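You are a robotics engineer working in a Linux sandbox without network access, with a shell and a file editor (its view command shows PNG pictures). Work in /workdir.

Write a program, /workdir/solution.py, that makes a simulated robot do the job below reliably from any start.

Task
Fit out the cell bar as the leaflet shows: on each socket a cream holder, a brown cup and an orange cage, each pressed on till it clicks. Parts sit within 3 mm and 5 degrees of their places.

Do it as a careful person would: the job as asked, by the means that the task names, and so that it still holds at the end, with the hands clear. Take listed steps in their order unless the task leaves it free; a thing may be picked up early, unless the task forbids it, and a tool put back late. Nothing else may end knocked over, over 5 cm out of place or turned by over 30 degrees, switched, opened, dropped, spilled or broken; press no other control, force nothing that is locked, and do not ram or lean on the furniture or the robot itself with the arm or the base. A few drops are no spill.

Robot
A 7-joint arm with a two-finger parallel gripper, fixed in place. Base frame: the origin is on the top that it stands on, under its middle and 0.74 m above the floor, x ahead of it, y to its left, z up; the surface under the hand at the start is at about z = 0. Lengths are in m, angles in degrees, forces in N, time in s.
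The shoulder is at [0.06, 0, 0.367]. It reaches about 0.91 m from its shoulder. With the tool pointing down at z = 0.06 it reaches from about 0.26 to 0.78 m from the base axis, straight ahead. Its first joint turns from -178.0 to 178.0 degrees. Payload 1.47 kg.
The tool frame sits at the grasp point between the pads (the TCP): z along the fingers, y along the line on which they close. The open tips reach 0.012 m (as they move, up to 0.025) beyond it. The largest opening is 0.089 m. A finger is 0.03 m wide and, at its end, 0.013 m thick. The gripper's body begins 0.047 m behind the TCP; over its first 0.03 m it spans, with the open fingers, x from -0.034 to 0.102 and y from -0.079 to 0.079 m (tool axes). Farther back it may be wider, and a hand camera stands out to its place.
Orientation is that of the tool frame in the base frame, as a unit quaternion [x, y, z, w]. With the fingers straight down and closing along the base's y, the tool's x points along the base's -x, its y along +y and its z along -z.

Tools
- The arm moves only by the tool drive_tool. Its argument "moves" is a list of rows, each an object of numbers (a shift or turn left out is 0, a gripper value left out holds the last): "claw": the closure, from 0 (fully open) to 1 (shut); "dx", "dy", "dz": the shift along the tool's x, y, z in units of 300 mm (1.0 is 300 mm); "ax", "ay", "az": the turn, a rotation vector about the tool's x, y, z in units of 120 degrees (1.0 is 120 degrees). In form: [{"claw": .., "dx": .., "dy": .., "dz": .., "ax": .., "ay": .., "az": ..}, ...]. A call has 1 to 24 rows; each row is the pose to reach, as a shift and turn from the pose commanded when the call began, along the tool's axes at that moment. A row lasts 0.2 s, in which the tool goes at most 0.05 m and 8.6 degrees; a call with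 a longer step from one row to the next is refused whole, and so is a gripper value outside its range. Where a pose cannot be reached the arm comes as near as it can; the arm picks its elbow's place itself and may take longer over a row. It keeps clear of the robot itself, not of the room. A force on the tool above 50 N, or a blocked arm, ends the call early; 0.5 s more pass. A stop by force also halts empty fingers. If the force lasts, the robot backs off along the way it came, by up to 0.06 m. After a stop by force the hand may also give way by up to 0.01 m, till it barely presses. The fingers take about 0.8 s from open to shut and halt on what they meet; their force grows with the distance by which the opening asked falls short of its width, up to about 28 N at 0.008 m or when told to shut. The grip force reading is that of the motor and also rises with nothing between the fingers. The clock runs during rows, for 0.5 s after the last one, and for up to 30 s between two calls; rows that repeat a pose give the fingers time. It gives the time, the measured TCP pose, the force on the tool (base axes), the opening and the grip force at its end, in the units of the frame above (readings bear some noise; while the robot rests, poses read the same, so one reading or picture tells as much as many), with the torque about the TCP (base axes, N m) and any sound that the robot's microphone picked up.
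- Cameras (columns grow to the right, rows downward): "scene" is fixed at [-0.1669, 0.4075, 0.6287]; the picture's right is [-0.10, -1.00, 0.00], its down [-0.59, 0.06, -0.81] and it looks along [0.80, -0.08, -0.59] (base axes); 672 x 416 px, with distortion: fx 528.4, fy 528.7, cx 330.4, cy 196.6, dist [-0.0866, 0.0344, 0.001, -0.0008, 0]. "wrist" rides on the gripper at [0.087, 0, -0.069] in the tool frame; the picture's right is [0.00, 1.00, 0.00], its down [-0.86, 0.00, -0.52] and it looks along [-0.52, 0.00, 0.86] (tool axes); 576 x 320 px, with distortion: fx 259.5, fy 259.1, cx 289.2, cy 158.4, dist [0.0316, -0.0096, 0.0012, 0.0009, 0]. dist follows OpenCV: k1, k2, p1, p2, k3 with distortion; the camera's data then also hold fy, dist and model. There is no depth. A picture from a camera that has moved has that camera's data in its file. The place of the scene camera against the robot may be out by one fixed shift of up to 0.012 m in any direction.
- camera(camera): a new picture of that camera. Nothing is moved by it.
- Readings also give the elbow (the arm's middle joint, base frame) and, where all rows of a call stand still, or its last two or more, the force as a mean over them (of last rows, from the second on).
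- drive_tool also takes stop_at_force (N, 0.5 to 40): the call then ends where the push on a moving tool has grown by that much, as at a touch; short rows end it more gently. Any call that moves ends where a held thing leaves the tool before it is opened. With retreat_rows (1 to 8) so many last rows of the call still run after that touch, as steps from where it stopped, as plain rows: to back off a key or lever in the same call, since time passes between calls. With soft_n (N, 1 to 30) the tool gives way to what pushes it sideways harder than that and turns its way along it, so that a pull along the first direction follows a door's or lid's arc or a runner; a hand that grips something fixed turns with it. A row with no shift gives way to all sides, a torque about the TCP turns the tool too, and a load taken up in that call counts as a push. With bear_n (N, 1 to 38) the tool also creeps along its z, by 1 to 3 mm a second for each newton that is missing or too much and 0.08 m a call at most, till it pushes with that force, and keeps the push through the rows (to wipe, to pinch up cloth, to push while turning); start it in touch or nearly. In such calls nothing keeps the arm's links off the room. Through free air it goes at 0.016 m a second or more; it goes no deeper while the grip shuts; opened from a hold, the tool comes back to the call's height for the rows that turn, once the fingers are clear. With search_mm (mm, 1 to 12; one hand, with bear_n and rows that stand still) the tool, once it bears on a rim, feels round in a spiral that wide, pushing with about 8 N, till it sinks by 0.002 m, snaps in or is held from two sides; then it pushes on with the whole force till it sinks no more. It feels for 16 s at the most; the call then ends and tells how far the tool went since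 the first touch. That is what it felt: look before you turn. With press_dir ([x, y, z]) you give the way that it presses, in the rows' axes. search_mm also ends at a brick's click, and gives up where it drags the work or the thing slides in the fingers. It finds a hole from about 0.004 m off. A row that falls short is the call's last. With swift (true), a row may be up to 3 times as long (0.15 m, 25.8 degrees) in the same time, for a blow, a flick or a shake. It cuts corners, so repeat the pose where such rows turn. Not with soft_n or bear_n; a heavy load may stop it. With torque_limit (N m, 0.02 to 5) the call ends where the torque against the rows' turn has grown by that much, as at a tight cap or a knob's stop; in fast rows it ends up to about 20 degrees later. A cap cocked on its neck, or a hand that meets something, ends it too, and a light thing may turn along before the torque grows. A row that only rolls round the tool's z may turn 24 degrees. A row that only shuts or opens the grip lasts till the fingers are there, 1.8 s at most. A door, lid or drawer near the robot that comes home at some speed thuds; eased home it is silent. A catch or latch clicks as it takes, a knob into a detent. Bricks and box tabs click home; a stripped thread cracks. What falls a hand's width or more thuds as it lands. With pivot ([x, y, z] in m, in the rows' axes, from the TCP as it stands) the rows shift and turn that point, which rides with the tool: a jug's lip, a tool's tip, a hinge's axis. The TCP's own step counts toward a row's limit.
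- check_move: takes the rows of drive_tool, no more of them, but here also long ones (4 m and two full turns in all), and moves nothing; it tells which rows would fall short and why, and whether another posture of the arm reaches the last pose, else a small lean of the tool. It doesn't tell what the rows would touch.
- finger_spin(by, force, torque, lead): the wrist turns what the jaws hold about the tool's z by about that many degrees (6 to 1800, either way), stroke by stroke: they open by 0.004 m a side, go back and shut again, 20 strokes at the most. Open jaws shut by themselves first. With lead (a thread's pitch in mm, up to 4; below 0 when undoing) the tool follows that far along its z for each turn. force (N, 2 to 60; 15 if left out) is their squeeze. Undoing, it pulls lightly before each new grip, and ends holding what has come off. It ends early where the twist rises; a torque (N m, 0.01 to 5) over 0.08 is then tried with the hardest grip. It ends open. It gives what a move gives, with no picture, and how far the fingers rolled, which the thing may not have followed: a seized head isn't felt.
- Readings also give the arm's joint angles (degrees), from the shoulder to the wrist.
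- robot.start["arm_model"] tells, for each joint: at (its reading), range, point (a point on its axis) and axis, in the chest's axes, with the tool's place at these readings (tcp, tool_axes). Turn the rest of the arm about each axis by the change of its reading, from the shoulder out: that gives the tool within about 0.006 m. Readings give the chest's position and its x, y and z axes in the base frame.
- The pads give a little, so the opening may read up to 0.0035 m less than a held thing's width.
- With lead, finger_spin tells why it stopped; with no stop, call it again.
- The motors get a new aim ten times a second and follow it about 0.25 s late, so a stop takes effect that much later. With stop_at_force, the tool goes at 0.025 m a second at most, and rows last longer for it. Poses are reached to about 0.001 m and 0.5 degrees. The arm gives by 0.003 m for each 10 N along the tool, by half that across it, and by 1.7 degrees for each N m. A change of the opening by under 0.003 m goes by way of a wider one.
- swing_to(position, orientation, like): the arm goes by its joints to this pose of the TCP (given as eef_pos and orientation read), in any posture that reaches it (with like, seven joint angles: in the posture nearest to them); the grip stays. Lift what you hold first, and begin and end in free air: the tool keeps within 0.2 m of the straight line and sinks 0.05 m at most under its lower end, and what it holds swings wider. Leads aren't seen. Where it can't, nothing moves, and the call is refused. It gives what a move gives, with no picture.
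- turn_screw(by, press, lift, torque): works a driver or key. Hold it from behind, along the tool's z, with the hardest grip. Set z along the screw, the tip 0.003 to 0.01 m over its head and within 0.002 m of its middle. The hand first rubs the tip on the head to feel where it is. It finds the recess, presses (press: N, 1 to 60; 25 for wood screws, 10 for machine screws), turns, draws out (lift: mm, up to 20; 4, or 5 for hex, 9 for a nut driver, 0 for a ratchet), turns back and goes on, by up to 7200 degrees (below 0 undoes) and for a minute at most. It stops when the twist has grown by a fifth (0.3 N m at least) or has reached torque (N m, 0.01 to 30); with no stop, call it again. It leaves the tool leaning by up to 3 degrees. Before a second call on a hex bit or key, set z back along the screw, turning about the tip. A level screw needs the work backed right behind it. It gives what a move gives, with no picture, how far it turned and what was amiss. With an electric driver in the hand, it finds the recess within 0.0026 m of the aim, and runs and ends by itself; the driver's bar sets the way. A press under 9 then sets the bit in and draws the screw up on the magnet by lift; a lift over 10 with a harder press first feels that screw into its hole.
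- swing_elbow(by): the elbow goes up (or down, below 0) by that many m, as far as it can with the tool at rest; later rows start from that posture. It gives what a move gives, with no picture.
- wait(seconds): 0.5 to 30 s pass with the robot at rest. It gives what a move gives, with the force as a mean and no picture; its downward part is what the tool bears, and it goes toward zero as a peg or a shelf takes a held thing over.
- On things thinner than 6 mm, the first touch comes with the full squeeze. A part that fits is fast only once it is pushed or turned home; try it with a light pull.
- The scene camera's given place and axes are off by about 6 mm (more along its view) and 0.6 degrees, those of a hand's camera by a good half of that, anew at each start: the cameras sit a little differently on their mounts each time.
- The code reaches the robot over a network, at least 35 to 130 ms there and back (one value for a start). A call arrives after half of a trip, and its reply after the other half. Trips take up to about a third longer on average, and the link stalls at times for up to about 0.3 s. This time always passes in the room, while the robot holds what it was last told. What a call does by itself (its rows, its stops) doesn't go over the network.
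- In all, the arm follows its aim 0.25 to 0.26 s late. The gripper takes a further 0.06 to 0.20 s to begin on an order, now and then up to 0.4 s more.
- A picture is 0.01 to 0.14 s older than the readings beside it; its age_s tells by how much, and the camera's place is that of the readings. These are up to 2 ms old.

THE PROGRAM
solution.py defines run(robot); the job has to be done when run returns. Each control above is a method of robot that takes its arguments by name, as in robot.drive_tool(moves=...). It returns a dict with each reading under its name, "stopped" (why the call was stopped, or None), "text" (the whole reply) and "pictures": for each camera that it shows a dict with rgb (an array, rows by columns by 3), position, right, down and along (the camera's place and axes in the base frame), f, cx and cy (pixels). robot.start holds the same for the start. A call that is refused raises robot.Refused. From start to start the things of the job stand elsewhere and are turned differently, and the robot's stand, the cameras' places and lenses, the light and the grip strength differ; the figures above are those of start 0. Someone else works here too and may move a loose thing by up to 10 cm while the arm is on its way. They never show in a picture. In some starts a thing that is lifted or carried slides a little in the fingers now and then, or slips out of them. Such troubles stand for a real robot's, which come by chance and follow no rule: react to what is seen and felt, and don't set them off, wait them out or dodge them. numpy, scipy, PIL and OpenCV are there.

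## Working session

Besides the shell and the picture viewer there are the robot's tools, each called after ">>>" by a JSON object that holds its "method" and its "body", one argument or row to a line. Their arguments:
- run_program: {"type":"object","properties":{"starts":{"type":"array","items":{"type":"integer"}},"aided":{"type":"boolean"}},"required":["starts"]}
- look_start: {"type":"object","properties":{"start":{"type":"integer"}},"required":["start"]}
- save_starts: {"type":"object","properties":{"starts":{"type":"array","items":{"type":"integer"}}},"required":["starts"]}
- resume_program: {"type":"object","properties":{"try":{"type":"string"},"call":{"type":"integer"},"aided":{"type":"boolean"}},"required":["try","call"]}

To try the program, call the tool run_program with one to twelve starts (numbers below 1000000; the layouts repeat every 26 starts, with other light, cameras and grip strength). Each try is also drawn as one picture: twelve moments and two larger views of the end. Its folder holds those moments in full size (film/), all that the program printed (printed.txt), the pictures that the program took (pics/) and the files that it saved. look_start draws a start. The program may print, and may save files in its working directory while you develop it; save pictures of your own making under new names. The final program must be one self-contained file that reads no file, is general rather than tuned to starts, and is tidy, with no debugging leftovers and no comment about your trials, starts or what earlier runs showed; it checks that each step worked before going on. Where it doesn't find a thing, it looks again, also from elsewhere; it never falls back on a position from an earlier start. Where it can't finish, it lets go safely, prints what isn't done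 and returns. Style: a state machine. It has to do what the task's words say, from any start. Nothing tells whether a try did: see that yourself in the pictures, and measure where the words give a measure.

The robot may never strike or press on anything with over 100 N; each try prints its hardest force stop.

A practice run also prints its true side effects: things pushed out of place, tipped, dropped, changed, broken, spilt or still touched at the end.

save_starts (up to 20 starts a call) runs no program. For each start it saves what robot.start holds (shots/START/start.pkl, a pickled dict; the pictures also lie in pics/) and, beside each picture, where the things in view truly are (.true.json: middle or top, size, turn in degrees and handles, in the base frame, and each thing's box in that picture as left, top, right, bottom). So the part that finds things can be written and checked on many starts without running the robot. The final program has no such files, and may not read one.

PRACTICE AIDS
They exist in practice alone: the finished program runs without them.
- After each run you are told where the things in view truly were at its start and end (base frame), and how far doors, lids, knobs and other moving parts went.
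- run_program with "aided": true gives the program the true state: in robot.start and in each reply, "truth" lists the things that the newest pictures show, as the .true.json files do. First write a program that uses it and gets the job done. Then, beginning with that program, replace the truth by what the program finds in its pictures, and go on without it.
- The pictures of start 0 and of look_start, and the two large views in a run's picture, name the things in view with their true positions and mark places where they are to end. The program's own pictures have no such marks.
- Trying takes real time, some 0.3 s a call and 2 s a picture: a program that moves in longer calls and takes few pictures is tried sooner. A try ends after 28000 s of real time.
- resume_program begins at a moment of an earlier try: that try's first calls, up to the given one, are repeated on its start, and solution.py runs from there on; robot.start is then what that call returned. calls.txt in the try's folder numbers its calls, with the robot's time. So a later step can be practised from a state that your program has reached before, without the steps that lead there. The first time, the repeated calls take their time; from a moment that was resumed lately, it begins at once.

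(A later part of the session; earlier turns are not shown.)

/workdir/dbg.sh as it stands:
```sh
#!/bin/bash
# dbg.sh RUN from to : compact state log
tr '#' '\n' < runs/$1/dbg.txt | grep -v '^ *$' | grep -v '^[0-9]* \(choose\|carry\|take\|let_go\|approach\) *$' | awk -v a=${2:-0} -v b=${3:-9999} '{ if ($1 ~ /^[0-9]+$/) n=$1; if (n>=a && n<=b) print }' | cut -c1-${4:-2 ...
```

>>> {"method": "run_program", "body": {
  "starts": [50,22,52,53,54,55,56,57,58,59]
}}

```text
start 50: the program ran to its end; ended at 496 s after 287 calls; force stops 0; side effects: none; picture: runs/025_start50/film.png
truly, at the start (base frame, m): cup holder middle [0.42, -0.011, 0.008], turned 80.0 degrees; cell cup middle [0.495, -0.008, 0.008], turned -60.0 degrees; queen cage middle [0.6, 0.179, 0.034], turned 169.0 degrees; cup holder middle [0.287, 0.171, 0.008], turned 177.0 degrees; cell cup middle [0.453, 0.139, 0.008], turned 14.0 degrees; queen cage middle [0.305, -0.083, 0.034], turned -80.0 degrees; cup holder middle [0.43, 0.223, 0.008], turned -9.0 degrees; cell cup middle [0.436, -0.083, 0.008], turned -17.0 degrees; queen cage middle [0.326, 0.125, 0.034], turned 37.0 degrees; cup holder middle [0.344, -0.014, 0.008], turned -136.0 degrees; cell cup middle [0.408, 0.141, 0.008], turned 33.0 degrees; queen cage middle [0.199, 0.134, 0.034], turned 150.0 degrees; cup holder middle [0.485, 0.188, 0.008], turned 66.0 degrees; cell cup middle [0.202, -0.035, 0.008], turned 123.0 degrees; queen cage middle [0.333, 0.195, 0.034], turned -8.0 degrees; cell bar leaflet middle [0.446, -0.247, 0.133], turned 173.0 degrees
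truly, at the end (base frame, m): queen cage middle [0.44, 0.075, 0.065], turned 168.0 degrees; queen cage middle [0.49, 0.075, 0.065], turned -49.0 degrees; queen cage middle [0.39, 0.075, 0.065], turned 101.0 degrees; queen cage middle [0.54, 0.075, 0.065], turned 120.0 degrees; queen cage middle [0.34, 0.075, 0.065], turned -18.0 degrees; cell bar leaflet middle [0.446, -0.247, 0.133], turned 173.0 degrees
TAKE: the fingers closed to 0.1 mm, which does not fit the holder
All five holders, cups and cages are on.
real 617 s cpu 41 s

start 22: the program ran to its end; ended at 439 s after 248 calls; force stops 0; side effects: none; picture: runs/025_start22/film.png
truly, at the start (base frame, m): cup holder middle [0.604, 0.036, 0.008], turned -18.0 degrees; cell cup middle [0.651, 0.052, 0.008], turned -2.0 degrees; queen cage middle [0.387, -0.172, 0.034], turned -154.0 degrees; cup holder middle [0.528, -0.17, 0.008], turned 31.0 degrees; cell cup middle [0.553, -0.257, 0.008], turned 99.0 degrees; queen cage middle [0.37, 0.049, 0.034], turned 75.0 degrees; cup holder middle [0.677, -0.119, 0.008], turned -39.0 degrees; cell cup middle [0.326, -0.001, 0.008], turned -162.0 degrees; queen cage middle [0.434, 0.012, 0.034], turned 61.0 degrees; cup holder middle [0.251, -0.169, 0.008], turned -123.0 degrees; cell cup middle [0.676, -0.021, 0.008], turned -172.0 degrees; queen cage middle [0.535, 0.005, 0.034], turned 157.0 degrees; cup holder middle [0.52, 0.06, 0.008], turned -175.0 degrees; cell cup middle [0.445, 0.053, 0.008], turned -63.0 degrees; queen cage middle [0.449, -0.196, 0.034], turned -167.0 degrees
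truly, at the end (base frame, m): queen cage middle [0.54, -0.075, 0.065], turned -134.0 degrees; queen cage middle [0.44, -0.075, 0.065], turned 66.0 degrees; queen cage middle [0.49, -0.075, 0.065], turned 48.0 degrees; queen cage middle [0.34, -0.075, 0.065], turned 146.0 degrees; queen cage middle [0.39, -0.075, 0.066], turned -79.0 degrees; cell bar leaflet middle [0.516, -0.413, 0.133], turned -177.0 degrees
All five holders, cups and cages are on.
real 544 s cpu 34 s

start 52: the program ran to its end; ended at 450 s after 257 calls; force stops 0; side effects: none; picture: runs/025_start52/film.png
truly, at the start (base frame, m): cup holder middle [0.545, 0.38, 0.008], turned -24.0 degrees; cell cup middle [0.585, 0.393, 0.008], turned 147.0 degrees; queen cage middle [0.468, 0.134, 0.034], turned 178.0 degrees; cup holder middle [0.549, 0.428, 0.008], turned -23.0 degrees; cell cup middle [0.586, 0.333, 0.008], turned -85.0 degrees; queen cage middle [0.639, 0.41, 0.034], turned 154.0 degrees; cup holder middle [0.708, 0.154, 0.008], turned 67.0 degrees; cell cup middle [0.37, 0.38, 0.008], turned -106.0 degrees; queen cage middle [0.709, 0.233, 0.034], turned -163.0 degrees; cup holder middle [0.412, 0.351, 0.008], turned 153.0 degrees; cell cup middle [0.337, 0.17, 0.008], turned 132.0 degrees; queen cage middle [0.402, 0.225, 0.034], turned -94.0 degrees; cup holder middle [0.31, 0.398, 0.008], turned -125.0 degrees; cell cup middle [0.468, 0.358, 0.008], turned 25.0 degrees; queen cage middle [0.38, 0.141, 0.034], turned -126.0 degrees; wedge block middle [-0.13, 0.305, 0.025], turned 180.0 degrees
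truly, at the end (base frame, m): queen cage middle [0.59, 0.275, 0.065], turned -172.0 degrees; queen cage middle [0.49, 0.275, 0.065], turned 154.0 degrees; queen cage middle [0.44, 0.275, 0.065], turned -124.0 degrees; queen cage middle [0.39, 0.275, 0.065], turned -84.0 degrees; queen cage middle [0.54, 0.275, 0.065], turned -117.0 degrees; cell bar leaflet middle [0.573, -0.059, 0.133], turned -172.0 degrees
All five holders, cups and cages are on.
real 584 s cpu 34 s

start 53: the program ran to its end; ended at 449 s after 254 calls; force stops 0; side effects: none; picture: runs/025_start53/film.png
truly, at the start (base frame, m): cup holder middle [0.727, 0.408, 0.008], turned -29.0 degrees; cell cup middle [0.504, 0.346, 0.008], turned -90.0 degrees; queen cage middle [0.575, 0.421, 0.034], turned -47.0 degrees; cup holder middle [0.712, 0.223, 0.008], turned -45.0 degrees; cell cup middle [0.694, 0.358, 0.008], turned -71.0 degrees; queen cage middle [0.477, 0.176, 0.034], turned -67.0 degrees; cup holder middle [0.536, 0.195, 0.008], turned 75.0 degrees; cell cup middle [0.552, 0.362, 0.008], turned 153.0 degrees; queen cage middle [0.776, 0.253, 0.034], turned 101.0 degrees; cup holder middle [0.625, 0.203, 0.008], turned -37.0 degrees; cell cup middle [0.514, 0.379, 0.008], turned 39.0 degrees; queen cage middle [0.347, 0.165, 0.034], turned 172.0 degrees; cup holder middle [0.31, 0.397, 0.008], turned -84.0 degrees; cell cup middle [0.418, 0.39, 0.008], turned 80.0 degrees; queen cage middle [0.358, 0.409, 0.034], turned -47.0 degrees
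truly, at the end (base frame, m): queen cage middle [0.49, 0.275, 0.065], turned -38.0 degrees; queen cage middle [0.54, 0.275, 0.065], turned -66.0 degrees; queen cage middle [0.59, 0.275, 0.065], turned 61.0 degrees; queen cage middle [0.44, 0.275, 0.065], turned -178.0 degrees; queen cage middle [0.39, 0.275, 0.065], turned -47.0 degrees; cell bar leaflet middle [0.401, -0.032, 0.133], turned -166.0 degrees
All five holders, cups and cages are on.
real 556 s cpu 38 s

start 54: the program ran to its end; ended at 574 s after 334 calls; force stops 0; side effects: none; picture: runs/025_start54/film.png
truly, at the start (base frame, m): cup holder middle [0.4, -0.165, 0.008], turned 106.0 degrees; cell cup middle [0.542, -0.171, 0.008], turned 106.0 degrees; queen cage middle [0.566, 0.072, 0.034], turned 57.0 degrees; cup holder middle [0.544, -0.11, 0.008], turned -92.0 degrees; cell cup middle [0.461, 0.071, 0.008], turned 21.0 degrees; queen cage middle [0.383, -0.078, 0.034], turned 127.0 degrees; cup holder middle [0.274, 0.097, 0.008], turned 162.0 degrees; cell cup middle [0.27, 0.049, 0.008], turned 110.0 degrees; queen cage middle [0.458, -0.168, 0.034], turned 171.0 degrees; cup holder middle [0.352, -0.166, 0.008], turned -96.0 degrees; cell cup middle [0.322, -0.091, 0.008], turned -133.0 degrees; queen cage middle [0.388, 0.068, 0.034], turned 132.0 degrees; cup holder middle [0.332, 0.102, 0.008], turned 99.0 degrees; cell cup middle [0.193, 0.11, 0.008], turned -166.0 degrees; queen cage middle [0.29, -0.188, 0.034], turned 171.0 degrees; cell bar leaflet middle [0.411, -0.333, 0.133], turned -180.0 degrees
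truly, at the end (base frame, m): queen cage middle [0.24, -0.025, 0.065], turned 106.0 degrees; queen cage middle [0.44, -0.025, 0.065], turned 87.0 degrees; queen cage middle [0.34, -0.025, 0.065], turned -179.0 degrees; queen cage middle [0.29, -0.025, 0.065], turned 122.0 degrees; queen cage middle [0.39, -0.025, 0.065], turned -110.0 degrees; cell bar leaflet middle [0.411, -0.333, 0.133], turned -180.0 degrees
CARRY: the cup has slipped: the fingers are 0.1 mm apart
All five holders, cups and cages are on.
real 735 s cpu 49 s

start 55: the program ran to its end; ended at 487 s after 276 calls; force stops 0; side effects: none; picture: runs/025_start55/film.png
truly, at the start (base frame, m): cup holder middle [0.38, -0.66, 0.008], turned -177.0 degrees; cell cup middle [0.135, -0.462, 0.008], turned -3.0 degrees; queen cage middle [0.098, -0.665, 0.034], turned -62.0 degrees; cup holder middle [0.335, -0.625, 0.008], turned -132.0 degrees; cell cup middle [0.239, -0.186, 0.008], turned -105.0 degrees; queen cage middle [0.317, -0.359, 0.034], turned 66.0 degrees; cup holder middle [0.347, -0.539, 0.008], turned -141.0 degrees; cell cup middle [0.263, -0.71, 0.008], turned 151.0 degrees; queen cage middle [0.201, -0.211, 0.034], turned -93.0 degrees; cup holder middle [0.361, -0.49, 0.008], turned -154.0 degrees; cell cup middle [0.098, -0.489, 0.008], turned -171.0 degrees; queen cage middle [0.072, -0.403, 0.034], turned 80.0 degrees; cup holder middle [0.095, -0.194, 0.008], turned 89.0 degrees; cell cup middle [0.31, -0.434, 0.008], turned -139.0 degrees; queen cage middle [0.389, -0.348, 0.034], turned -32.0 degrees; cell bar leaflet middle [-0.103, -0.406, 0.133], turned 89.0 degrees
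truly, at the end (base frame, m): queen cage middle [0.225, -0.44, 0.065], turned -53.0 degrees; queen cage middle [0.225, -0.39, 0.065], turned 66.0 degrees; queen cage middle [0.225, -0.54, 0.065], turned -114.0 degrees; queen cage middle [0.225, -0.34, 0.065], turned 99.0 degrees; queen cage middle [0.225, -0.49, 0.065], turned -52.0 degrees; cell bar leaflet middle [-0.103, -0.406, 0.133], turned 89.0 degrees
All five holders, cups and cages are on.
real 602 s cpu 38 s

start 56: the program ran to its end; ended at 443 s after 255 calls; force stops 0; side effects: none; picture: runs/025_start56/film.png
truly, at the start (base frame, m): cup holder middle [0.734, 0.254, 0.008], turned 170.0 degrees; cell cup middle [0.681, 0.326, 0.008], turned 153.0 degrees; queen cage middle [0.649, 0.369, 0.034], turned -97.0 degrees; cup holder middle [0.323, 0.211, 0.008], turned 130.0 degrees; cell cup middle [0.578, 0.113, 0.008], turned -76.0 degrees; queen cage middle [0.249, 0.183, 0.034], turned 63.0 degrees; cup holder middle [0.66, 0.162, 0.008], turned 159.0 degrees; cell cup middle [0.603, 0.349, 0.008], turned 171.0 degrees; queen cage middle [0.43, 0.186, 0.034], turned -122.0 degrees; cup holder middle [0.428, 0.36, 0.008], turned -105.0 degrees; cell cup middle [0.446, 0.109, 0.008], turned 80.0 degrees; queen cage middle [0.518, 0.19, 0.034], turned 94.0 degrees; cup holder middle [0.319, 0.365, 0.008], turned 5.0 degrees; cell cup middle [0.474, 0.204, 0.008], turned 75.0 degrees; queen cage middle [0.566, 0.182, 0.034], turned 162.0 degrees; cell bar leaflet middle [0.552, -0.064, 0.133], turned -171.0 degrees
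truly, at the end (base frame, m): queen cage middle [0.39, 0.275, 0.065], turned -87.0 degrees; queen cage middle [0.59, 0.275, 0.065], turned 42.0 degrees; queen cage middle [0.44, 0.275, 0.065], turned -103.0 degrees; queen cage middle [0.49, 0.275, 0.065], turned 104.0 degrees; queen cage middle [0.54, 0.275, 0.065], turned 172.0 degrees; cell bar leaflet middle [0.552, -0.064, 0.133], turned -171.0 degrees
All five holders, cups and cages are on.
real 587 s cpu 34 s

start 57: the program ran to its end; ended at 485 s after 275 calls; force stops 0; side effects: none; picture: runs/025_start57/film.png
truly, at the start (base frame, m): cup holder middle [0.253, 0.145, 0.008], turned 28.0 degrees; cell cup middle [0.566, 0.137, 0.008], turned 17.0 degrees; queen cage middle [0.167, -0.045, 0.034], turned 30.0 degrees; cup holder middle [0.447, -0.06, 0.008], turned -159.0 degrees; cell cup middle [0.527, 0.199, 0.008], turned -176.0 degrees; queen cage middle [0.374, 0.001, 0.034], turned 87.0 degrees; cup holder middle [0.441, 0.157, 0.008], turned -178.0 degrees; cell cup middle [0.617, -0.003, 0.008], turned 119.0 degrees; queen cage middle [0.307, -0.026, 0.034], turned -47.0 degrees; cup holder middle [0.48, -0.002, 0.008], turned -146.0 degrees; cell cup middle [0.551, 0.003, 0.008], turned 103.0 degrees; queen cage middle [0.174, 0.016, 0.034], turned 78.0 degrees; cup holder middle [0.449, 0.208, 0.008], turned 68.0 degrees; cell cup middle [0.38, 0.142, 0.008], turned -152.0 degrees; queen cage middle [0.307, 0.143, 0.034], turned -80.0 degrees; cell bar leaflet middle [0.392, -0.248, 0.133], turned 170.0 degrees
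truly, at the end (base frame, m): queen cage middle [0.49, 0.075, 0.065], turned 40.0 degrees; queen cage middle [0.29, 0.075, 0.065], turned 117.0 degrees; queen cage middle [0.39, 0.075, 0.065], turned -38.0 degrees; queen cage middle [0.44, 0.075, 0.065], turned 87.0 degrees; queen cage middle [0.34, 0.075, 0.065], turned -100.0 degrees; cell bar leaflet middle [0.392, -0.248, 0.133], turned 170.0 degrees
TAKE: the fingers closed to 0.0 mm, which does not fit the holder
All five holders, cups and cages are on.
real 636 s cpu 45 s

start 58: the program ran to its end; ended at 439 s after 257 calls; force stops 0; side effects: none; picture: runs/025_start58/film.png
truly, at the start (base frame, m): cup holder middle [0.504, 0.123, 0.008], turned 72.0 degrees; cell cup middle [0.447, 0.296, 0.008], turned -104.0 degrees; queen cage middle [0.702, 0.346, 0.034], turned 158.0 degrees; cup holder middle [0.202, 0.215, 0.008], turned -87.0 degrees; cell cup middle [0.364, 0.353, 0.008], turned -167.0 degrees; queen cage middle [0.713, 0.186, 0.034], turned -140.0 degrees; cup holder middle [0.378, 0.173, 0.008], turned 165.0 degrees; cell cup middle [0.687, 0.089, 0.008], turned -109.0 degrees; queen cage middle [0.501, 0.344, 0.034], turned -142.0 degrees; cup holder middle [0.614, 0.361, 0.008], turned 91.0 degrees; cell cup middle [0.671, 0.202, 0.008], turned 177.0 degrees; queen cage middle [0.365, 0.119, 0.034], turned 157.0 degrees; cup holder middle [0.676, 0.294, 0.008], turned 35.0 degrees; cell cup middle [0.304, 0.115, 0.008], turned -20.0 degrees; queen cage middle [0.422, 0.34, 0.034], turned -54.0 degrees
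truly, at the end (base frame, m): queen cage middle [0.54, 0.225, 0.065], turned 158.0 degrees; queen cage middle [0.49, 0.225, 0.065], turned -120.0 degrees; queen cage middle [0.34, 0.225, 0.065], turned -132.0 degrees; queen cage middle [0.39, 0.225, 0.065], turned -144.0 degrees; queen cage middle [0.44, 0.225, 0.065], turned -64.0 degrees; cell bar leaflet middle [0.504, -0.113, 0.133], turned -179.0 degrees
All five holders, cups and cages are on.
real 518 s cpu 34 s

start 59: the program ran to its end; ended at 512 s after 287 calls; force stops 0; side effects: none; picture: runs/025_start59/film.png
truly, at the start (base frame, m): cup holder middle [0.629, 0.089, 0.008], turned -30.0 degrees; cell cup middle [0.431, -0.054, 0.008], turned -35.0 degrees; queen cage middle [0.445, 0.17, 0.034], turned -166.0 degrees; cup holder middle [0.595, 0.215, 0.008], turned -54.0 degrees; cell cup middle [0.669, 0.092, 0.008], turned -100.0 degrees; queen cage middle [0.372, -0.01, 0.034], turned -177.0 degrees; cup holder middle [0.477, 0.228, 0.008], turned -175.0 degrees; cell cup middle [0.589, 0.169, 0.008], turned 86.0 degrees; queen cage middle [0.473, -0.028, 0.034], turned -122.0 degrees; cup holder middle [0.175, 0.252, 0.008], turned 149.0 degrees; cell cup middle [0.304, 0.205, 0.008], turned -118.0 degrees; queen cage middle [0.565, -0.079, 0.034], turned -105.0 degrees; cup holder middle [0.535, 0.154, 0.008], turned -173.0 degrees; cell cup middle [0.16, 0.036, 0.008], turned 10.0 degrees; queen cage middle [0.358, -0.063, 0.034], turned 159.0 degrees; cell bar leaflet middle [0.442, -0.266, 0.133], turned -166.0 degrees
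truly, at the end (base frame, m): queen cage middle [0.39, 0.075, 0.065], turned -175.0 degrees; queen cage middle [0.44, 0.075, 0.065], turned -177.0 degrees; queen cage middle [0.34, 0.075, 0.065], turned -122.0 degrees; queen cage middle [0.29, 0.075, 0.065], turned -165.0 degrees; queen cage middle [0.49, 0.075, 0.065], turned 179.0 degrees; cell bar leaflet middle [0.442, -0.266, 0.133], turned -166.0 degrees
All five holders, cups and cages are on.
real 602 s cpu 40 s
```

```bash
cd /workdir && ls && wc -l src/*.py && cat batch.sh && ./batch.sh 025 2>&1 | tail -80
```

```text
S0.npy
_sol.py
ba0.py
ba1.py
batch.sh
cal.pkl
cal0.npy
cal2.pkl
calls.py
crops.py
dbg.sh
exp
layouts.pkl
lib.py
mk.sh
mont.py
pics
runs
shots
show.py
show2.py
solution.py
src
src_v1
start0
sub.py
summ.py
t1.py
t10.py
t11.py
t12.py
t13.py
t14.py
t15.py
t16.py
t17.py
t18.py
t19.py
t2.py
t20.py
t21.py
t22.py
t23.py
t24.py
t25.py
t26.py
t3.py
t4.py
t5.py
t6.py
t7.py
t8.py
t9.py
tr.py
v
vis0.py
  102 src/10_head.py
  183 src/20_view.py
   89 src/30_arm.py
  114 src/40_world.py
   92 src/45_edges.py
  191 src/46_find.py
  183 src/50_hand.py
  199 src/60_plan.py
  325 src/70_job.py
 1478 total
#!/bin/bash
# batch.sh RUNNO : anything unusual in a batch
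for d in runs/$1_*; do echo "== ${d#runs/}"; ./dbg.sh ${d#runs/} | grep -v 'press miss\|-> [0-9]\|inspect *$\|find_bar *$\|All five\|search *$\|survey.*\[5, 5, 5\] \[\]' | sed 's/Frame.*)) //' | cut -c1-${2:-190}; done
cat runs/$1_*/dbg.txt | grep -o 'miss \[[^]]*\]' | tr -d '[]' | awk '{x=sqrt($2*$2+$3*$3); if (x>2||$4>2||$4<-2) print}' | tr '\n' ';'
== 025_start22
== 025_start50
23 take TAKE: the fingers closed to 0.1 mm, which does not fit the holder
28 recover  
31 study +holder(0.404,-0.069,0.008 up?) -holder(0.420,-0.010,0.008 up?) 
40 study +holder(0.404,-0.069,0.008 up) -holder(0.404,-0.069,0.008 up?) 
== 025_start52
== 025_start53
== 025_start54
165 carry CARRY: the cup has slipped: the fingers are 0.1 mm apart
166 recover  
168 inspect +cup(0.350,0.031,0.006 ly-113?) 
173 study +cup(0.350,0.031,0.006 ly-111) -cup(0.350,0.031,0.006 ly-113?) 
  cup(0.350,0.031,0.006 ly-111) -> None tilt 0/0 x -0.009 cost 5.2  
190 put_down 
196 study +cup(0.471,0.081,0.006 ly-132) -cup(0.471,0.083,0.006 ly-130?) 
  cup(0.471,0.081,0.006 ly-132) -> None tilt -4/66 x -0.011 cost 4.9  
215 put_down 
221 study +cup(0.473,0.088,0.007 up) -cup(0.471,0.086,0.007 up?) 
== 025_start55
3 survey [-0.0021 -0.0014  0.001   0.005   0.0007  0.0024] [5, 5, 4] [] 
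51 approach +cup(0.382,-0.356,0.006 ly-50?) 
150 approach +cup(0.385,-0.338,0.007 up?) 
182 search +cage(0.388,-0.350,0.034 up?) 
186 study +cage(0.389,-0.349,0.034 up) -cup(0.382,-0.356,0.006 ly-50?) -cup(0.385,-0.338,0.007 up?) -cage(0.388,-0.350,0.034 up?) 
== 025_start56
== 025_start57
50 take TAKE: the fingers closed to 0.0 mm, which does not fit the holder
55 recover  
58 study +holder(0.519,0.137,0.008 up?) -holder(0.441,0.156,0.008 up?) 
67 study +holder(0.520,0.137,0.008 up) -holder(0.519,0.137,0.008 up?) 
== 025_start58
66 approach +holder(0.298,-0.024,0.009 ly-1?) 
== 025_start59
  cup(0.160,0.036,0.007 up) -> None tilt -30/-30 x 0.009 cost 7.5  
171 put_down 
178 study +cup(0.358,0.185,0.007 up) -cup(0.358,0.184,0.007 up?) 
miss -0.7  2.   0.1;miss  0.9 -1.8  0. ;miss  0.6  0.1 -3.1;
```

```bash
cd /workdir && cat src/10_head.py src/20_view.py src/30_arm.py src/40_world.py
```

```text
"""Fits out a queen cell bar: five holders, then five cups, then five cages.

Lengths are in metres and angles in degrees, in the robot's base frame.
"""
from dataclasses import dataclass, field
from enum import Enum, auto
from itertools import chain

import cv2
import numpy as np
from scipy.optimize import least_squares
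from scipy.spatial.transform import Rotation

UP = np.array([0.0, 0.0, 1.0])


class Trouble(Exception):
    """A step did not work out."""


@dataclass(frozen=True)
class Kind:
    """A sort of part: a body of revolution that stands on its foot."""
    name: str
    radius: float
    height: float
    rings: tuple      # (height, radius) of the circles that span its outline
    meets: float      # height of its foot where it first meets what it goes on
    seat: float       # height of its foot when it is home
    grip: float       # height of the fingertips over its foot
    sway: float       # from this lean it still falls back onto its foot
    warmth: tuple     # red over blue at the place of its top on a socket: without it, and with it
    marks: tuple      # pairs of a brighter and a darker circle that tell its foot from its top


HOLDER = Kind("holder", 0.0094, 0.016, rings=((0, 0.0094), (0.016, 0.0094)), meets=0.043, seat=0.036, grip=0.004, sway=32,
              warmth=(0.45, 0.34), marks=(((0, 0.0066), (0, 0.005)), ((0.016, 0.0053), (0.016, 0.0037))))
CUP = Kind("cup", 0.006, 0.015, rings=((0, 0.0032), (0.0055, 0.006), (0.015, 0.006)), meets=0.052, seat=0.0465, grip=0.0075,
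           sway=20, warmth=(0.38, 0.6), marks=(((0.015, 0.0054), (0.015, 0.0035)),))
CAGE = Kind("cage", 0.0134, 0.068, rings=((0, 0.013), (0.068, 0.0134)), meets=0.0615, seat=0.0305, grip=0.044, sway=6,
            warmth=(0.72, 1.05),
            marks=(((0, 0.0122), (0, 0.008)), ((0.007, 0.0134), (0.013, 0.0134)), ((0.009, 0.0134), (0.015, 0.0134))))
KINDS = (HOLDER, CUP, CAGE)

SOCKETS = 0.05 * np.arange(-2, 3)            # their places along the bar
SOCKET_RINGS = ((0.028, 0.0135), (0.0305, 0.0135), (0.036, 0.010), (0.043, 0.005))
BOARD = (0.17, 0.035, 0.016)                 # half length, half width, top
STRIP = (0.144, 0.014, 0.028)
CLAMPS = (0.166, 0.014, 0.034)
CLAMPED = 0.132                              # this far along the bar the clamps begin
LEAFLET = (0.21, 0.195, 0.265)               # half width, depth, top
LEAFLET_LEAN = np.radians(30)
PLATE = ((-0.14, -0.131, 0.07), (0.141, 0.215, 0.106))       # the plate that the robot stands on
POSTS = (((0, 0, 0), 0.112, 0.07), ((0.06, 0, 0.27), 0.052, 0.17), ((0.06, 0, 0.1), 0.065, 0.02),
         ((-0.10, 0.17, 0.5), 0.04, 0.4))    # middle, radius and half height of the round things by it
FENCE = (0.52, 0.3)                          # this far along the bar begin other people's things, at most so high
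FULL_GAP = 0.089
EMPTY = 0.002                                # fingers that close this far hold nothing


def heading(angle):
    """The level unit vector at this angle from the base's x."""
    a = np.radians(angle)
    return np.stack([np.cos(a), np.sin(a), np.zeros_like(a)], -1)


def bearing(vector):
    return np.degrees(np.arctan2(vector[..., 1], vector[..., 0]))


def wrap(angle):
    return (angle + 180) % 360 - 180


def unit(vectors):
    return vectors / (np.linalg.norm(vectors, axis=-1, keepdims=True) + 1e-12)


def at_height(point, z):
    return np.array([point[0], point[1], z], float)


def apart(a, b):
    """The level distance between two points."""
    return float(np.hypot(a[0] - b[0], a[1] - b[1]))


@dataclass
class Frame:
    """A place and a turn on the table."""
    origin: np.ndarray
    angle: float

    @property
    def axes(self):
        return np.array([heading(self.angle), heading(self.angle + 90), UP])

    def to_base(self, points):
        return np.asarray(points, float) @ self.axes + self.origin

    def to_local(self, points):
        return (np.asarray(points, float) - self.origin) @ self.axes.T


# ---------------------------------------------------------------- pictures

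def ramp(values, zero, one):
    return np.clip((values - zero) / (one - zero), 0, 1)


class View:
    """A picture with its camera. Colours are log ratios against the green table."""

    def __init__(self, picture, mount=None):
        self.rgb = np.asarray(picture["rgb"], np.float32)
        self.focal = np.array([picture["f"], picture.get("fy", picture["f"])], float)
        self.centre = np.array([picture["cx"], picture["cy"]], float)
        self.lens = np.array(picture.get("dist", np.zeros(5)), float)
        self.given_eye = np.array(picture["position"], float)
        u, _, vt = np.linalg.svd([picture["right"], picture["down"], picture["along"]])
        self.given_axes = u @ vt
        self.remount(np.zeros(6) if mount is None else mount)

        logs = np.log(cv2.GaussianBlur(self.rgb, (0, 0), 0.6) + 4)
        red, blue = logs[..., 0] - logs[..., 1], logs[..., 2] - logs[..., 1]
        green = (red + blue < -0.2) & (red < 0) & (blue < 0) & (self.rgb[..., 1] > 30)
        if green.sum() < 500:
            green[:] = True
        self.red = red - np.median(red[green])
        self.blue = blue - np.median(blue[green])
        self.light = logs[..., 1] - np.median(logs[..., 1][green])
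        self.table = (self.red < 0.12) & (self.red + self.blue < 0.16) & (self.blue > -0.2)
        self.covered = np.zeros(self.rgb.shape[:2], np.uint8)
        self.bar = None
        self.plain = self.table
        self.tints = {HOLDER: ramp(self.red, 0.08, 0.16) * ramp(self.red, 0.42, 0.34) * ramp(self.light, -1.3, -0.9),
                      CUP: ramp(self.red, 0.15, 0.4),
                      CAGE: ramp(self.red, 0.25, 0.5) * ramp(self.blue, -0.1, -0.3)}

    def shape(self, points, margin):
        """The pixels that a convex thing fills."""
        mask = np.zeros_like(self.covered)
        points = points.reshape(-1, 3)
        points = points[(points - self.eye) @ self.axes[2] > 0.01]
        if len(points):
            hull = cv2.convexHull(self.project(points).round().astype(np.int32))
            cv2.polylines(cv2.fillConvexPoly(mask, hull, 1), [hull], True, 1, 2 * margin)
        return mask

    def cover(self, points, margin):
        """Marks the picture as hidden behind a convex thing."""
        self.covered |= self.shape(points, margin)

    def allow_for(self, bar):
        """Takes the bar as a second ground: before it, colours have to be clearer to count."""
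        self.bar = bar
        ground = np.any([self.shape(bar.to_base(box_skin((-x, -y, 0), (x, y, top), 0.03)), 2) for x, y, top in (BOARD, CLAMPS)], axis=0)
        ruddy = ramp(self.red - 0.5 * self.blue, 0.6, 0.72)
        cream = ramp(self.red, 0.33, 0.29) * ramp(self.blue, 0.13, 0.08) * ramp(self.blue, -0.3, -0.2)
        for kind, clear in ((HOLDER, cream), (CUP, ruddy), (CAGE, ruddy)):
            self.tints[kind] = self.tints[kind] * np.where(ground, clear, 1).astype(np.float32)
        self.plain = self.table | ground

    def in_the_open(self):
        """The pixels that are neither hidden nor part of some large thing."""
        size = int(0.09 * self.focal[0] / self.eye[2])
        shown = self.covered == 0
        return shown & (cv2.blur((shown & ~self.plain).astype(np.float32), (size, size)) < 0.45)

    def behind_bar(self, points):
        hidden = np.zeros(points.shape[:-1], bool)
        if self.bar:
            local, eye = self.bar.to_local(points), self.bar.to_local(self.eye)
            for x, y, top in (BOARD, CLAMPS[:2] + STRIP[2:]):
                share = (top - local[..., 2:]) / np.maximum(eye[2] - local[..., 2:], 1e-3)
                hidden |= (share[..., 0] > 0.01) & np.all(np.abs(local + share * (eye - local))[..., :2] < (x, y), axis=-1)
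        return hidden

    def remount(self, mount):
        """Corrects the camera's pose by a shift and a turn along its own axes."""
        self.eye = self.given_eye + mount[:3] @ self.given_axes
        self.axes = Rotation.from_rotvec(mount[3:]).as_matrix() @ self.given_axes

    def project(self, points):
        local = (np.asarray(points) - self.eye) @ self.axes.T
        depth = np.maximum(local[..., 2], 1e-4)
        x, y = np.clip(local[..., 0] / depth, -1.7, 1.7), np.clip(local[..., 1] / depth, -1.7, 1.7)
        k1, k2, p1, p2, k3 = self.lens
        r2 = x * x + y * y
        gain = 1 + r2 * (k1 + r2 * (k2 + r2 * k3))
        bent = np.stack([x * gain + 2 * p1 * x * y + p2 * (r2 + 2 * x * x),
                         y * gain + 2 * p2 * x * y + p1 * (r2 + 2 * y * y)], -1)
        return bent * self.focal + self.centre

    def onto_plane(self, pixels, z):
        """The points at height z that these pixels show."""
        matrix = np.array([[self.focal[0], 0, self.centre[0]], [0, self.focal[1], self.centre[1]], [0, 0, 1]])
        flat = cv2.undistortPoints(np.asarray(pixels, float).reshape(-1, 1, 2), matrix, self.lens)[:, 0]
        rays = np.c_[flat, np.ones(len(flat))] @ self.axes
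        return self.eye + rays * ((z - self.eye[2]) / np.minimum(rays[:, 2], -1e-3))[:, None]

    def pick(self, image, pixels, order=cv2.INTER_LINEAR):
        """The image's values at these pixels; nan where they are hidden or outside."""
        grid = pixels.astype(np.float32).reshape(-1, pixels.shape[-2], 2)
        values = cv2.remap(np.asarray(image, np.float32), grid, None, order, borderMode=cv2.BORDER_REPLICATE)
        hidden = cv2.remap(self.covered, grid, None, cv2.INTER_NEAREST, borderValue=1)
        return np.where(hidden, np.nan, values).reshape(pixels.shape[:-1])

    def sample(self, image, points):
        return np.where(self.behind_bar(points), np.nan, self.pick(image, self.project(points)))

    def wood(self):
        return (self.red > 0.27) & (self.blue > -0.42)

    def paper(self):
        return ((self.red > 0.12) & (self.red < 0.36) & (np.abs(self.blue) < 0.13)) * ramp(self.light, -0.7, 0.1)


def plane_grid(frame, half_x, half_y, step, z):
    x = step * np.arange(-round(half_x / step), round(half_x / step) + 1)
    y = step * np.arange(-round(half_y / step), round(half_y / step) + 1)
    return frame.to_base(np.stack(np.broadcast_arrays(x[None, :], y[:, None], z), -1))


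def best_fit(grid, patches, angles):
    """Lays a pattern on maps of a grid; gives the best (score, Frame).

    Each patch is (map, weight, rectangles), a rectangle being (x0, x1, y0, y1).
    """
    step = np.linalg.norm(grid[0, 1] - grid[0, 0])
    grid_angle = bearing(grid[0, 1] - grid[0, 0])
    reach = max(np.hypot(max(-r[0], r[1]), max(-r[2], r[3])) for _, _, rs in patches for r in rs)
    span = plane_grid(Frame(np.zeros(3), 0.0), reach, reach, step, 0.0)
    best = (-np.inf, None)
    for angle in angles:
        x, y, _ = np.moveaxis(Frame(np.zeros(3), angle - grid_angle).to_local(span), -1, 0)
        score = 0
        for values, weight, rectangles in patches:
            kernel = np.any([(x >= a) & (x <= b) & (y >= c) & (y <= d) for a, b, c, d in rectangles], axis=0)
            score = score + weight * cv2.filter2D(np.nan_to_num(values).astype(np.float32), -1,
                                                  kernel / kernel.sum(), borderType=cv2.BORDER_CONSTANT)
        peak = np.unravel_index(np.argmax(score), score.shape)
        if score[peak] > best[0]:
            best = (float(score[peak]), Frame(at_height(grid[peak], 0), float(angle)))
    return best


def spot_bar(view):
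    """The bar's rough place: a long brown board with table all round it."""
    grid = plane_grid(Frame(np.array([0.2, 0.0, 0.0]), 0.0), 0.7, 0.85, 0.005, BOARD[2])
    wood, table = view.sample(view.wood(), grid), view.sample(view.table, grid)
    length, width, _ = BOARD
    body = [(-length, length, -width, width)]
    around = [(-length, length, width + 0.02, width + 0.04), (-length, length, -width - 0.04, -width - 0.02)]
    ends = [(length + 0.005, length + 0.035, -width, width), (-length - 0.035, -length - 0.005, -width, width)]
    score, frame = best_fit(grid, [(wood, 0.55, body), (table, 0.3, around), (table, 0.15, ends)],
                            np.arange(0, 180, 3))
    return frame if score > 0.72 else None


def spot_leaflet(views, around, reach, angles):
    """The leaflet's foot: a straight edge with table before it and paper behind (+y)."""
    grid = plane_grid(around, reach, reach, 0.005, 0.0)
    table = np.max([np.nan_to_num(v.sample(v.table, grid)) for v in views], axis=0)
    paper = np.max([np.nan_to_num(v.sample(v.paper(), grid)) for v in views], axis=0) * (1 - table)
    half = LEAFLET[0]
    sides = [(half, half + 0.04, 0, 0.025), (-half - 0.04, -half, 0, 0.025)]
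    patches = [(paper, 0.55, [(-half, half, 0, 0.04)]), (table, 0.35, [(-half, half, -0.03, 0)]), (table, 0.1, sides)]
    _, frame = best_fit(grid, patches, angles)
    score, frame = best_fit(grid, patches, frame.angle + np.arange(-3, 4))
    return frame if score > 0.5 else None


def find_sockets(view, rough):
    """The bar's place to a few millimetres: five dark discs on a pale strip."""
    grid = plane_grid(rough, 0.23, 0.09, 0.002, STRIP[2])
    light = np.clip(view.sample(view.light, grid), -0.6, 0.4)
    table = view.sample(view.table, grid)
    discs = [(x - 0.01, x + 0.01, -0.01, 0.01) for x in SOCKETS]
    between = [(x + 0.017, x + 0.033, -0.012, 0.012) for x in np.r_[SOCKETS[0] - 0.05, SOCKETS]]
    flanks = [(-0.14, 0.14, 0.018, 0.028), (-0.14, 0.14, -0.028, -0.018)]
    board = [(-BOARD[0], BOARD[0], -0.025, 0.025)]
    patches = [(light, 1, between), (light, -0.6, discs), (light, -0.4, flanks), (table, -1, board)]
    score, frame = best_fit(grid, patches, rough.angle + np.arange(-9, 9.1, 0.75))
    return frame if score > 0.3 else None


# ---------------------------------------------------------------- the arm's shape and reach

def tool_axes(yaw, tilt):
    """Fingers down, the camera towards `yaw`, leaning by `tilt` (above 0 the camera is on top)."""
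    yaw, tilt = np.broadcast_arrays(np.asarray(yaw, float), np.radians(tilt))
    out, sin, cos = heading(yaw), np.sin(tilt)[..., None], np.cos(tilt)[..., None]
    return np.stack([out * cos + UP * sin, heading(yaw - 90), out * sin - UP * cos], -1)


def tip_reach(gap):
    """How far the fingertips stand beyond the TCP at this opening."""
    return np.sqrt(0.055 ** 2 - (gap / 2 - 0.009) ** 2) - 0.0305


def box_skin(low, high, step):
    ticks = [np.linspace(a, b, max(2, int(np.ceil((b - a) / step)) + 1)) for a, b in zip(low, high)]
    points = np.stack(np.meshgrid(*ticks, indexing="ij"), -1).reshape(-1, 3)
    return points[np.any(np.isclose(points, low) | np.isclose(points, high), axis=1)]


def finger_points(gap):
    """Points on the two fingers, in the tool's frame."""
    points = []
    for back in (0, 0.008, 0.018, 0.028, 0.038, 0.048, 0.06):
        thick, wide = min(0.013 + 0.52 * max(back - 0.018, 0), 0.035), 0.0155 if back < 0.04 else 0.02
        points += [(x, side * (gap / 2 + y), tip_reach(gap) - back) for side in (-1, 1)
                   for x in np.linspace(-wide, wide, 5) for y in np.linspace(0, thick, 3)]
    return np.array(points)


PALM = np.vstack([box_skin((-0.036, -0.055, -0.22), (0.036, 0.055, -0.047), 0.022),    # housing
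                  box_skin((-0.012, -0.085, -0.10), (0.012, 0.085, -0.047), 0.018),    # knuckles
                  box_skin((-0.062, -0.02, -0.14), (-0.036, 0.02, -0.09), 0.02),       # box at the back
                  box_skin((0.068, -0.017, -0.105), (0.108, 0.017, -0.058), 0.014)])   # camera


class Linkage:
    """The arm's joints, worked on many postures at once."""

    def __init__(self, start):
        model, chest = start["arm_model"], np.array(start["chest position"])
        self.given = np.radians(model["at"])
        self.limits = np.radians(np.array(model["range"]) + [3, -3])
        self.points = np.array(model["point"]) + chest
        self.axes = np.array(model["axis"]) / np.linalg.norm(model["axis"], axis=1, keepdims=True)
        self.tcp = np.array(model["tcp"]) + chest
        self.tool = np.array(model["tool_axes"]).T
        self.shoulder = self.points[1]

    def forward(self, joints):
        """TCP, tool axes, joint points and joint axes for postures in radians."""
        turn, shift = np.tile(np.eye(3), (len(joints), 1, 1)), np.zeros((len(joints), 3))
        points, axes = [], []
        for point, axis, angle in zip(self.points, self.axes, (joints - self.given).T):
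            points.append(turn @ point + shift)
            axes.append(turn @ axis)
            turn = turn @ Rotation.from_rotvec(angle[:, None] * axis).as_matrix()
            shift = points[-1] - turn @ point
        return turn @ self.tcp + shift, turn @ self.tool, np.stack(points, 1), np.stack(axes, 1)

    def solve(self, positions, axes, seeds=None):
        """Elbow-up postures for tool poses, and which poses are in reach."""
        if seeds is None:
            around = bearing(positions - 0.25 * axes[:, :, 2] - self.shoulder)
            seeds = np.tile([0.0, 25, 0, 115, 0, 40, 0], (len(positions), 1))
            seeds[:, 0], seeds[:, 6] = around, wrap(around - bearing(axes[:, :, 1]) - 90)
            seeds = np.radians(seeds)
        joints = np.clip(seeds, *self.limits.T)
        straight = np.array([0, 0, 4e-5, 0, 2e-6, 0, 0])
        for _ in range(30):
            tcp, tool, points, hinges = self.forward(joints)
            miss = np.c_[positions - tcp, 0.2 * Rotation.from_matrix(axes @ tool.transpose(0, 2, 1)).as_rotvec()]
            slopes = np.concatenate([np.cross(hinges, tcp[:, None] - points), 0.2 * hinges], axis=2)
            normal = slopes @ slopes.transpose(0, 2, 1) + np.diag(straight + 1e-4)
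            step = np.linalg.solve(normal, slopes @ miss[..., None] - (straight * joints)[..., None])[..., 0]
            step /= np.maximum(1, np.abs(step).max(axis=1, keepdims=True) / 0.35)
            joints = np.clip(joints + step, *self.limits.T)
            if np.abs(step).max() < 1e-3:
                break
        span = np.linalg.norm(points[:, 5] - self.shoulder, axis=1)
        return joints, (np.linalg.norm(miss, axis=1) < 0.001) & (span < 0.642) & (span > 0.145)

    def forearm(self, joints):
        """Centres of the balls that cover the wrist and the forearm."""
        _, _, points, _ = self.forward(joints)
        share = np.linspace(0, 1, 6)[None, :, None]
        return np.concatenate([points[:, 6:7], points[:, 5:6] * (1 - share) + points[:, 3:4] * share], axis=1)


# ---------------------------------------------------------------- what stands on the table

@dataclass(eq=False)
class Part:
    """A loose part: the middle of its axis, and the way from its foot to its top."""
    kind: Kind
    centre: np.ndarray
    axis: np.ndarray = field(default_factory=UP.copy)
    doubtful: bool = True         # it has to be studied before it is taken
    studied: bool = False         # it has been looked at closely from all sides

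    @property
    def upright(self):
        return self.axis[2] > 0.9

    @property
    def lying(self):
        return abs(self.axis[2]) < 0.5

    def outline(self, count=16, rings=None):
        """Points round its rings, one row a ring."""
        across = unit(np.cross(self.axis, [0.6, 0.8, 0] if abs(self.axis[2]) > 0.7 else UP))
        ring = heading(np.arange(count) * 360 / count)[:, :2] @ [across, np.cross(self.axis, across)]
        return np.array([self.centre + (h - self.kind.height / 2) * self.axis + r * ring for h, r in rings or self.kind.rings])

    def flipped(self):
        return Part(self.kind, self.centre, -self.axis)

    def settled(self):
        """How it comes to rest when it is let go at the table."""
        if abs(self.axis[2]) > 0.8:
            return Part(self.kind, at_height(self.centre, self.kind.height / 2), UP * np.sign(self.axis[2]))
        return Part(self.kind, at_height(self.centre, self.kind.radius), unit(at_height(self.axis, 0)))


def rod_distance(points, centre, axis, radius, half_length):
    offset = points - centre
    along = offset @ axis
    across = np.sqrt(np.maximum(np.einsum("...i,...i", offset, offset) - along ** 2, 0))
    return np.maximum(across - radius, np.abs(along) - half_length)


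def box_distance(points, low, high):
    outside = np.maximum(np.asarray(low) - points, points - np.asarray(high))
    return np.maximum(np.maximum(outside[..., 0], outside[..., 1]), outside[..., 2])


class World:
    """The bar, the leaflet and the parts as last seen."""

    def __init__(self):
        self.bar = None
        self.leaflet = None
        self.leaflet_doubt = 0.03
        self.parts = []
        self.table = np.zeros((0, 3))         # places that are known to be on the table
        self.margins = np.zeros(0)            # how far each of them is from an edge
        self.handled = set()                  # the kinds of which a part has been lost or put down
        self.fitted = [0] * len(SOCKETS)      # how many parts each socket carries

    def socket(self, index):
        return self.bar.to_base([SOCKETS[index], 0, 0])

    def along_bar(self):
        """The bearing of the bar's end that points away from the robot."""
        return self.bar.angle + 180 * (abs(wrap(self.bar.angle - bearing(self.bar.origin))) > 90)

    def fixed_distance(self, points):
        """From the robot's stand, its posts, the leaflet and the rest of the room."""
        gaps = [box_distance(points, *PLATE)] + [rod_distance(points, middle, UP, *size) for middle, *size in POSTS]
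        if self.bar:
            gaps.append(np.maximum(FENCE[0] - np.abs(self.bar.to_local(points)[..., 0]), points[..., 2] - FENCE[1]))
        if self.leaflet:
            x, y, z = np.moveaxis(self.leaflet.to_local(points), -1, 0)
            face = z * np.sin(LEAFLET_LEAN) - y * np.cos(LEAFLET_LEAN)
            gaps.append(np.max([face, np.abs(x) - LEAFLET[0] - 0.035, y - LEAFLET[1], z - LEAFLET[2]], axis=0)
                        - self.leaflet_doubt)
        return np.min(gaps, axis=0)

    def bar_distance(self, points):
        """From the board, the strip and its clamps."""
        local = self.bar.to_local(points)
        boxes = [box_distance(local, (-x, -y, -1), (x, y, top)) for x, y, top in (BOARD, STRIP)]
        return np.min(boxes + [box_distance(np.abs(local), (CLAMPED, -1, -1), CLAMPS)], axis=0)

    def stack(self, index):
        """The radius and the top of what stands on a socket."""
        kind = KINDS[self.fitted[index] - 1]
        if not self.fitted[index]:
            return 0.011, SOCKET_RINGS[-1][0]
        return max(kind.radius, 0.011), kind.seat + kind.height

    def floor(self, points):
        """The height of what lies under these points."""
        local = np.abs(self.bar.to_local(points))
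        board, strip, clamps = (top * np.all(local[..., :2] < (x, y), axis=-1) for x, y, top in (BOARD, STRIP, CLAMPS))
        return np.max([board, strip, clamps * (local[..., 0] > CLAMPED)], axis=0)

    def distance(self, points, skip=None):
        """From everything but the table; `skip` is a part or a socket's index to leave out."""
        gaps = self.fixed_distance(points)
        low = points[..., 2] < 0.14
        points, near = points[low], gaps[low]
        rods = [(p.centre, p.axis, p.kind.radius, p.kind.height / 2) for p in self.parts if p is not skip]
        if self.bar:
            near = np.minimum(near, self.bar_distance(points))
            rods += [(self.socket(k), UP, *self.stack(k)) for k in range(len(SOCKETS)) if k != skip]
        for centre, axis, radius, half_length in rods if len(points) else ():
            if np.all(centre[:2] > points[:, :2].min(0) - 0.06) and np.all(centre[:2] < points[:, :2].max(0) + 0.06):
                near = np.minimum(near, rod_distance(points, centre, axis, radius, half_length))
        gaps[low] = near
        return gaps
```

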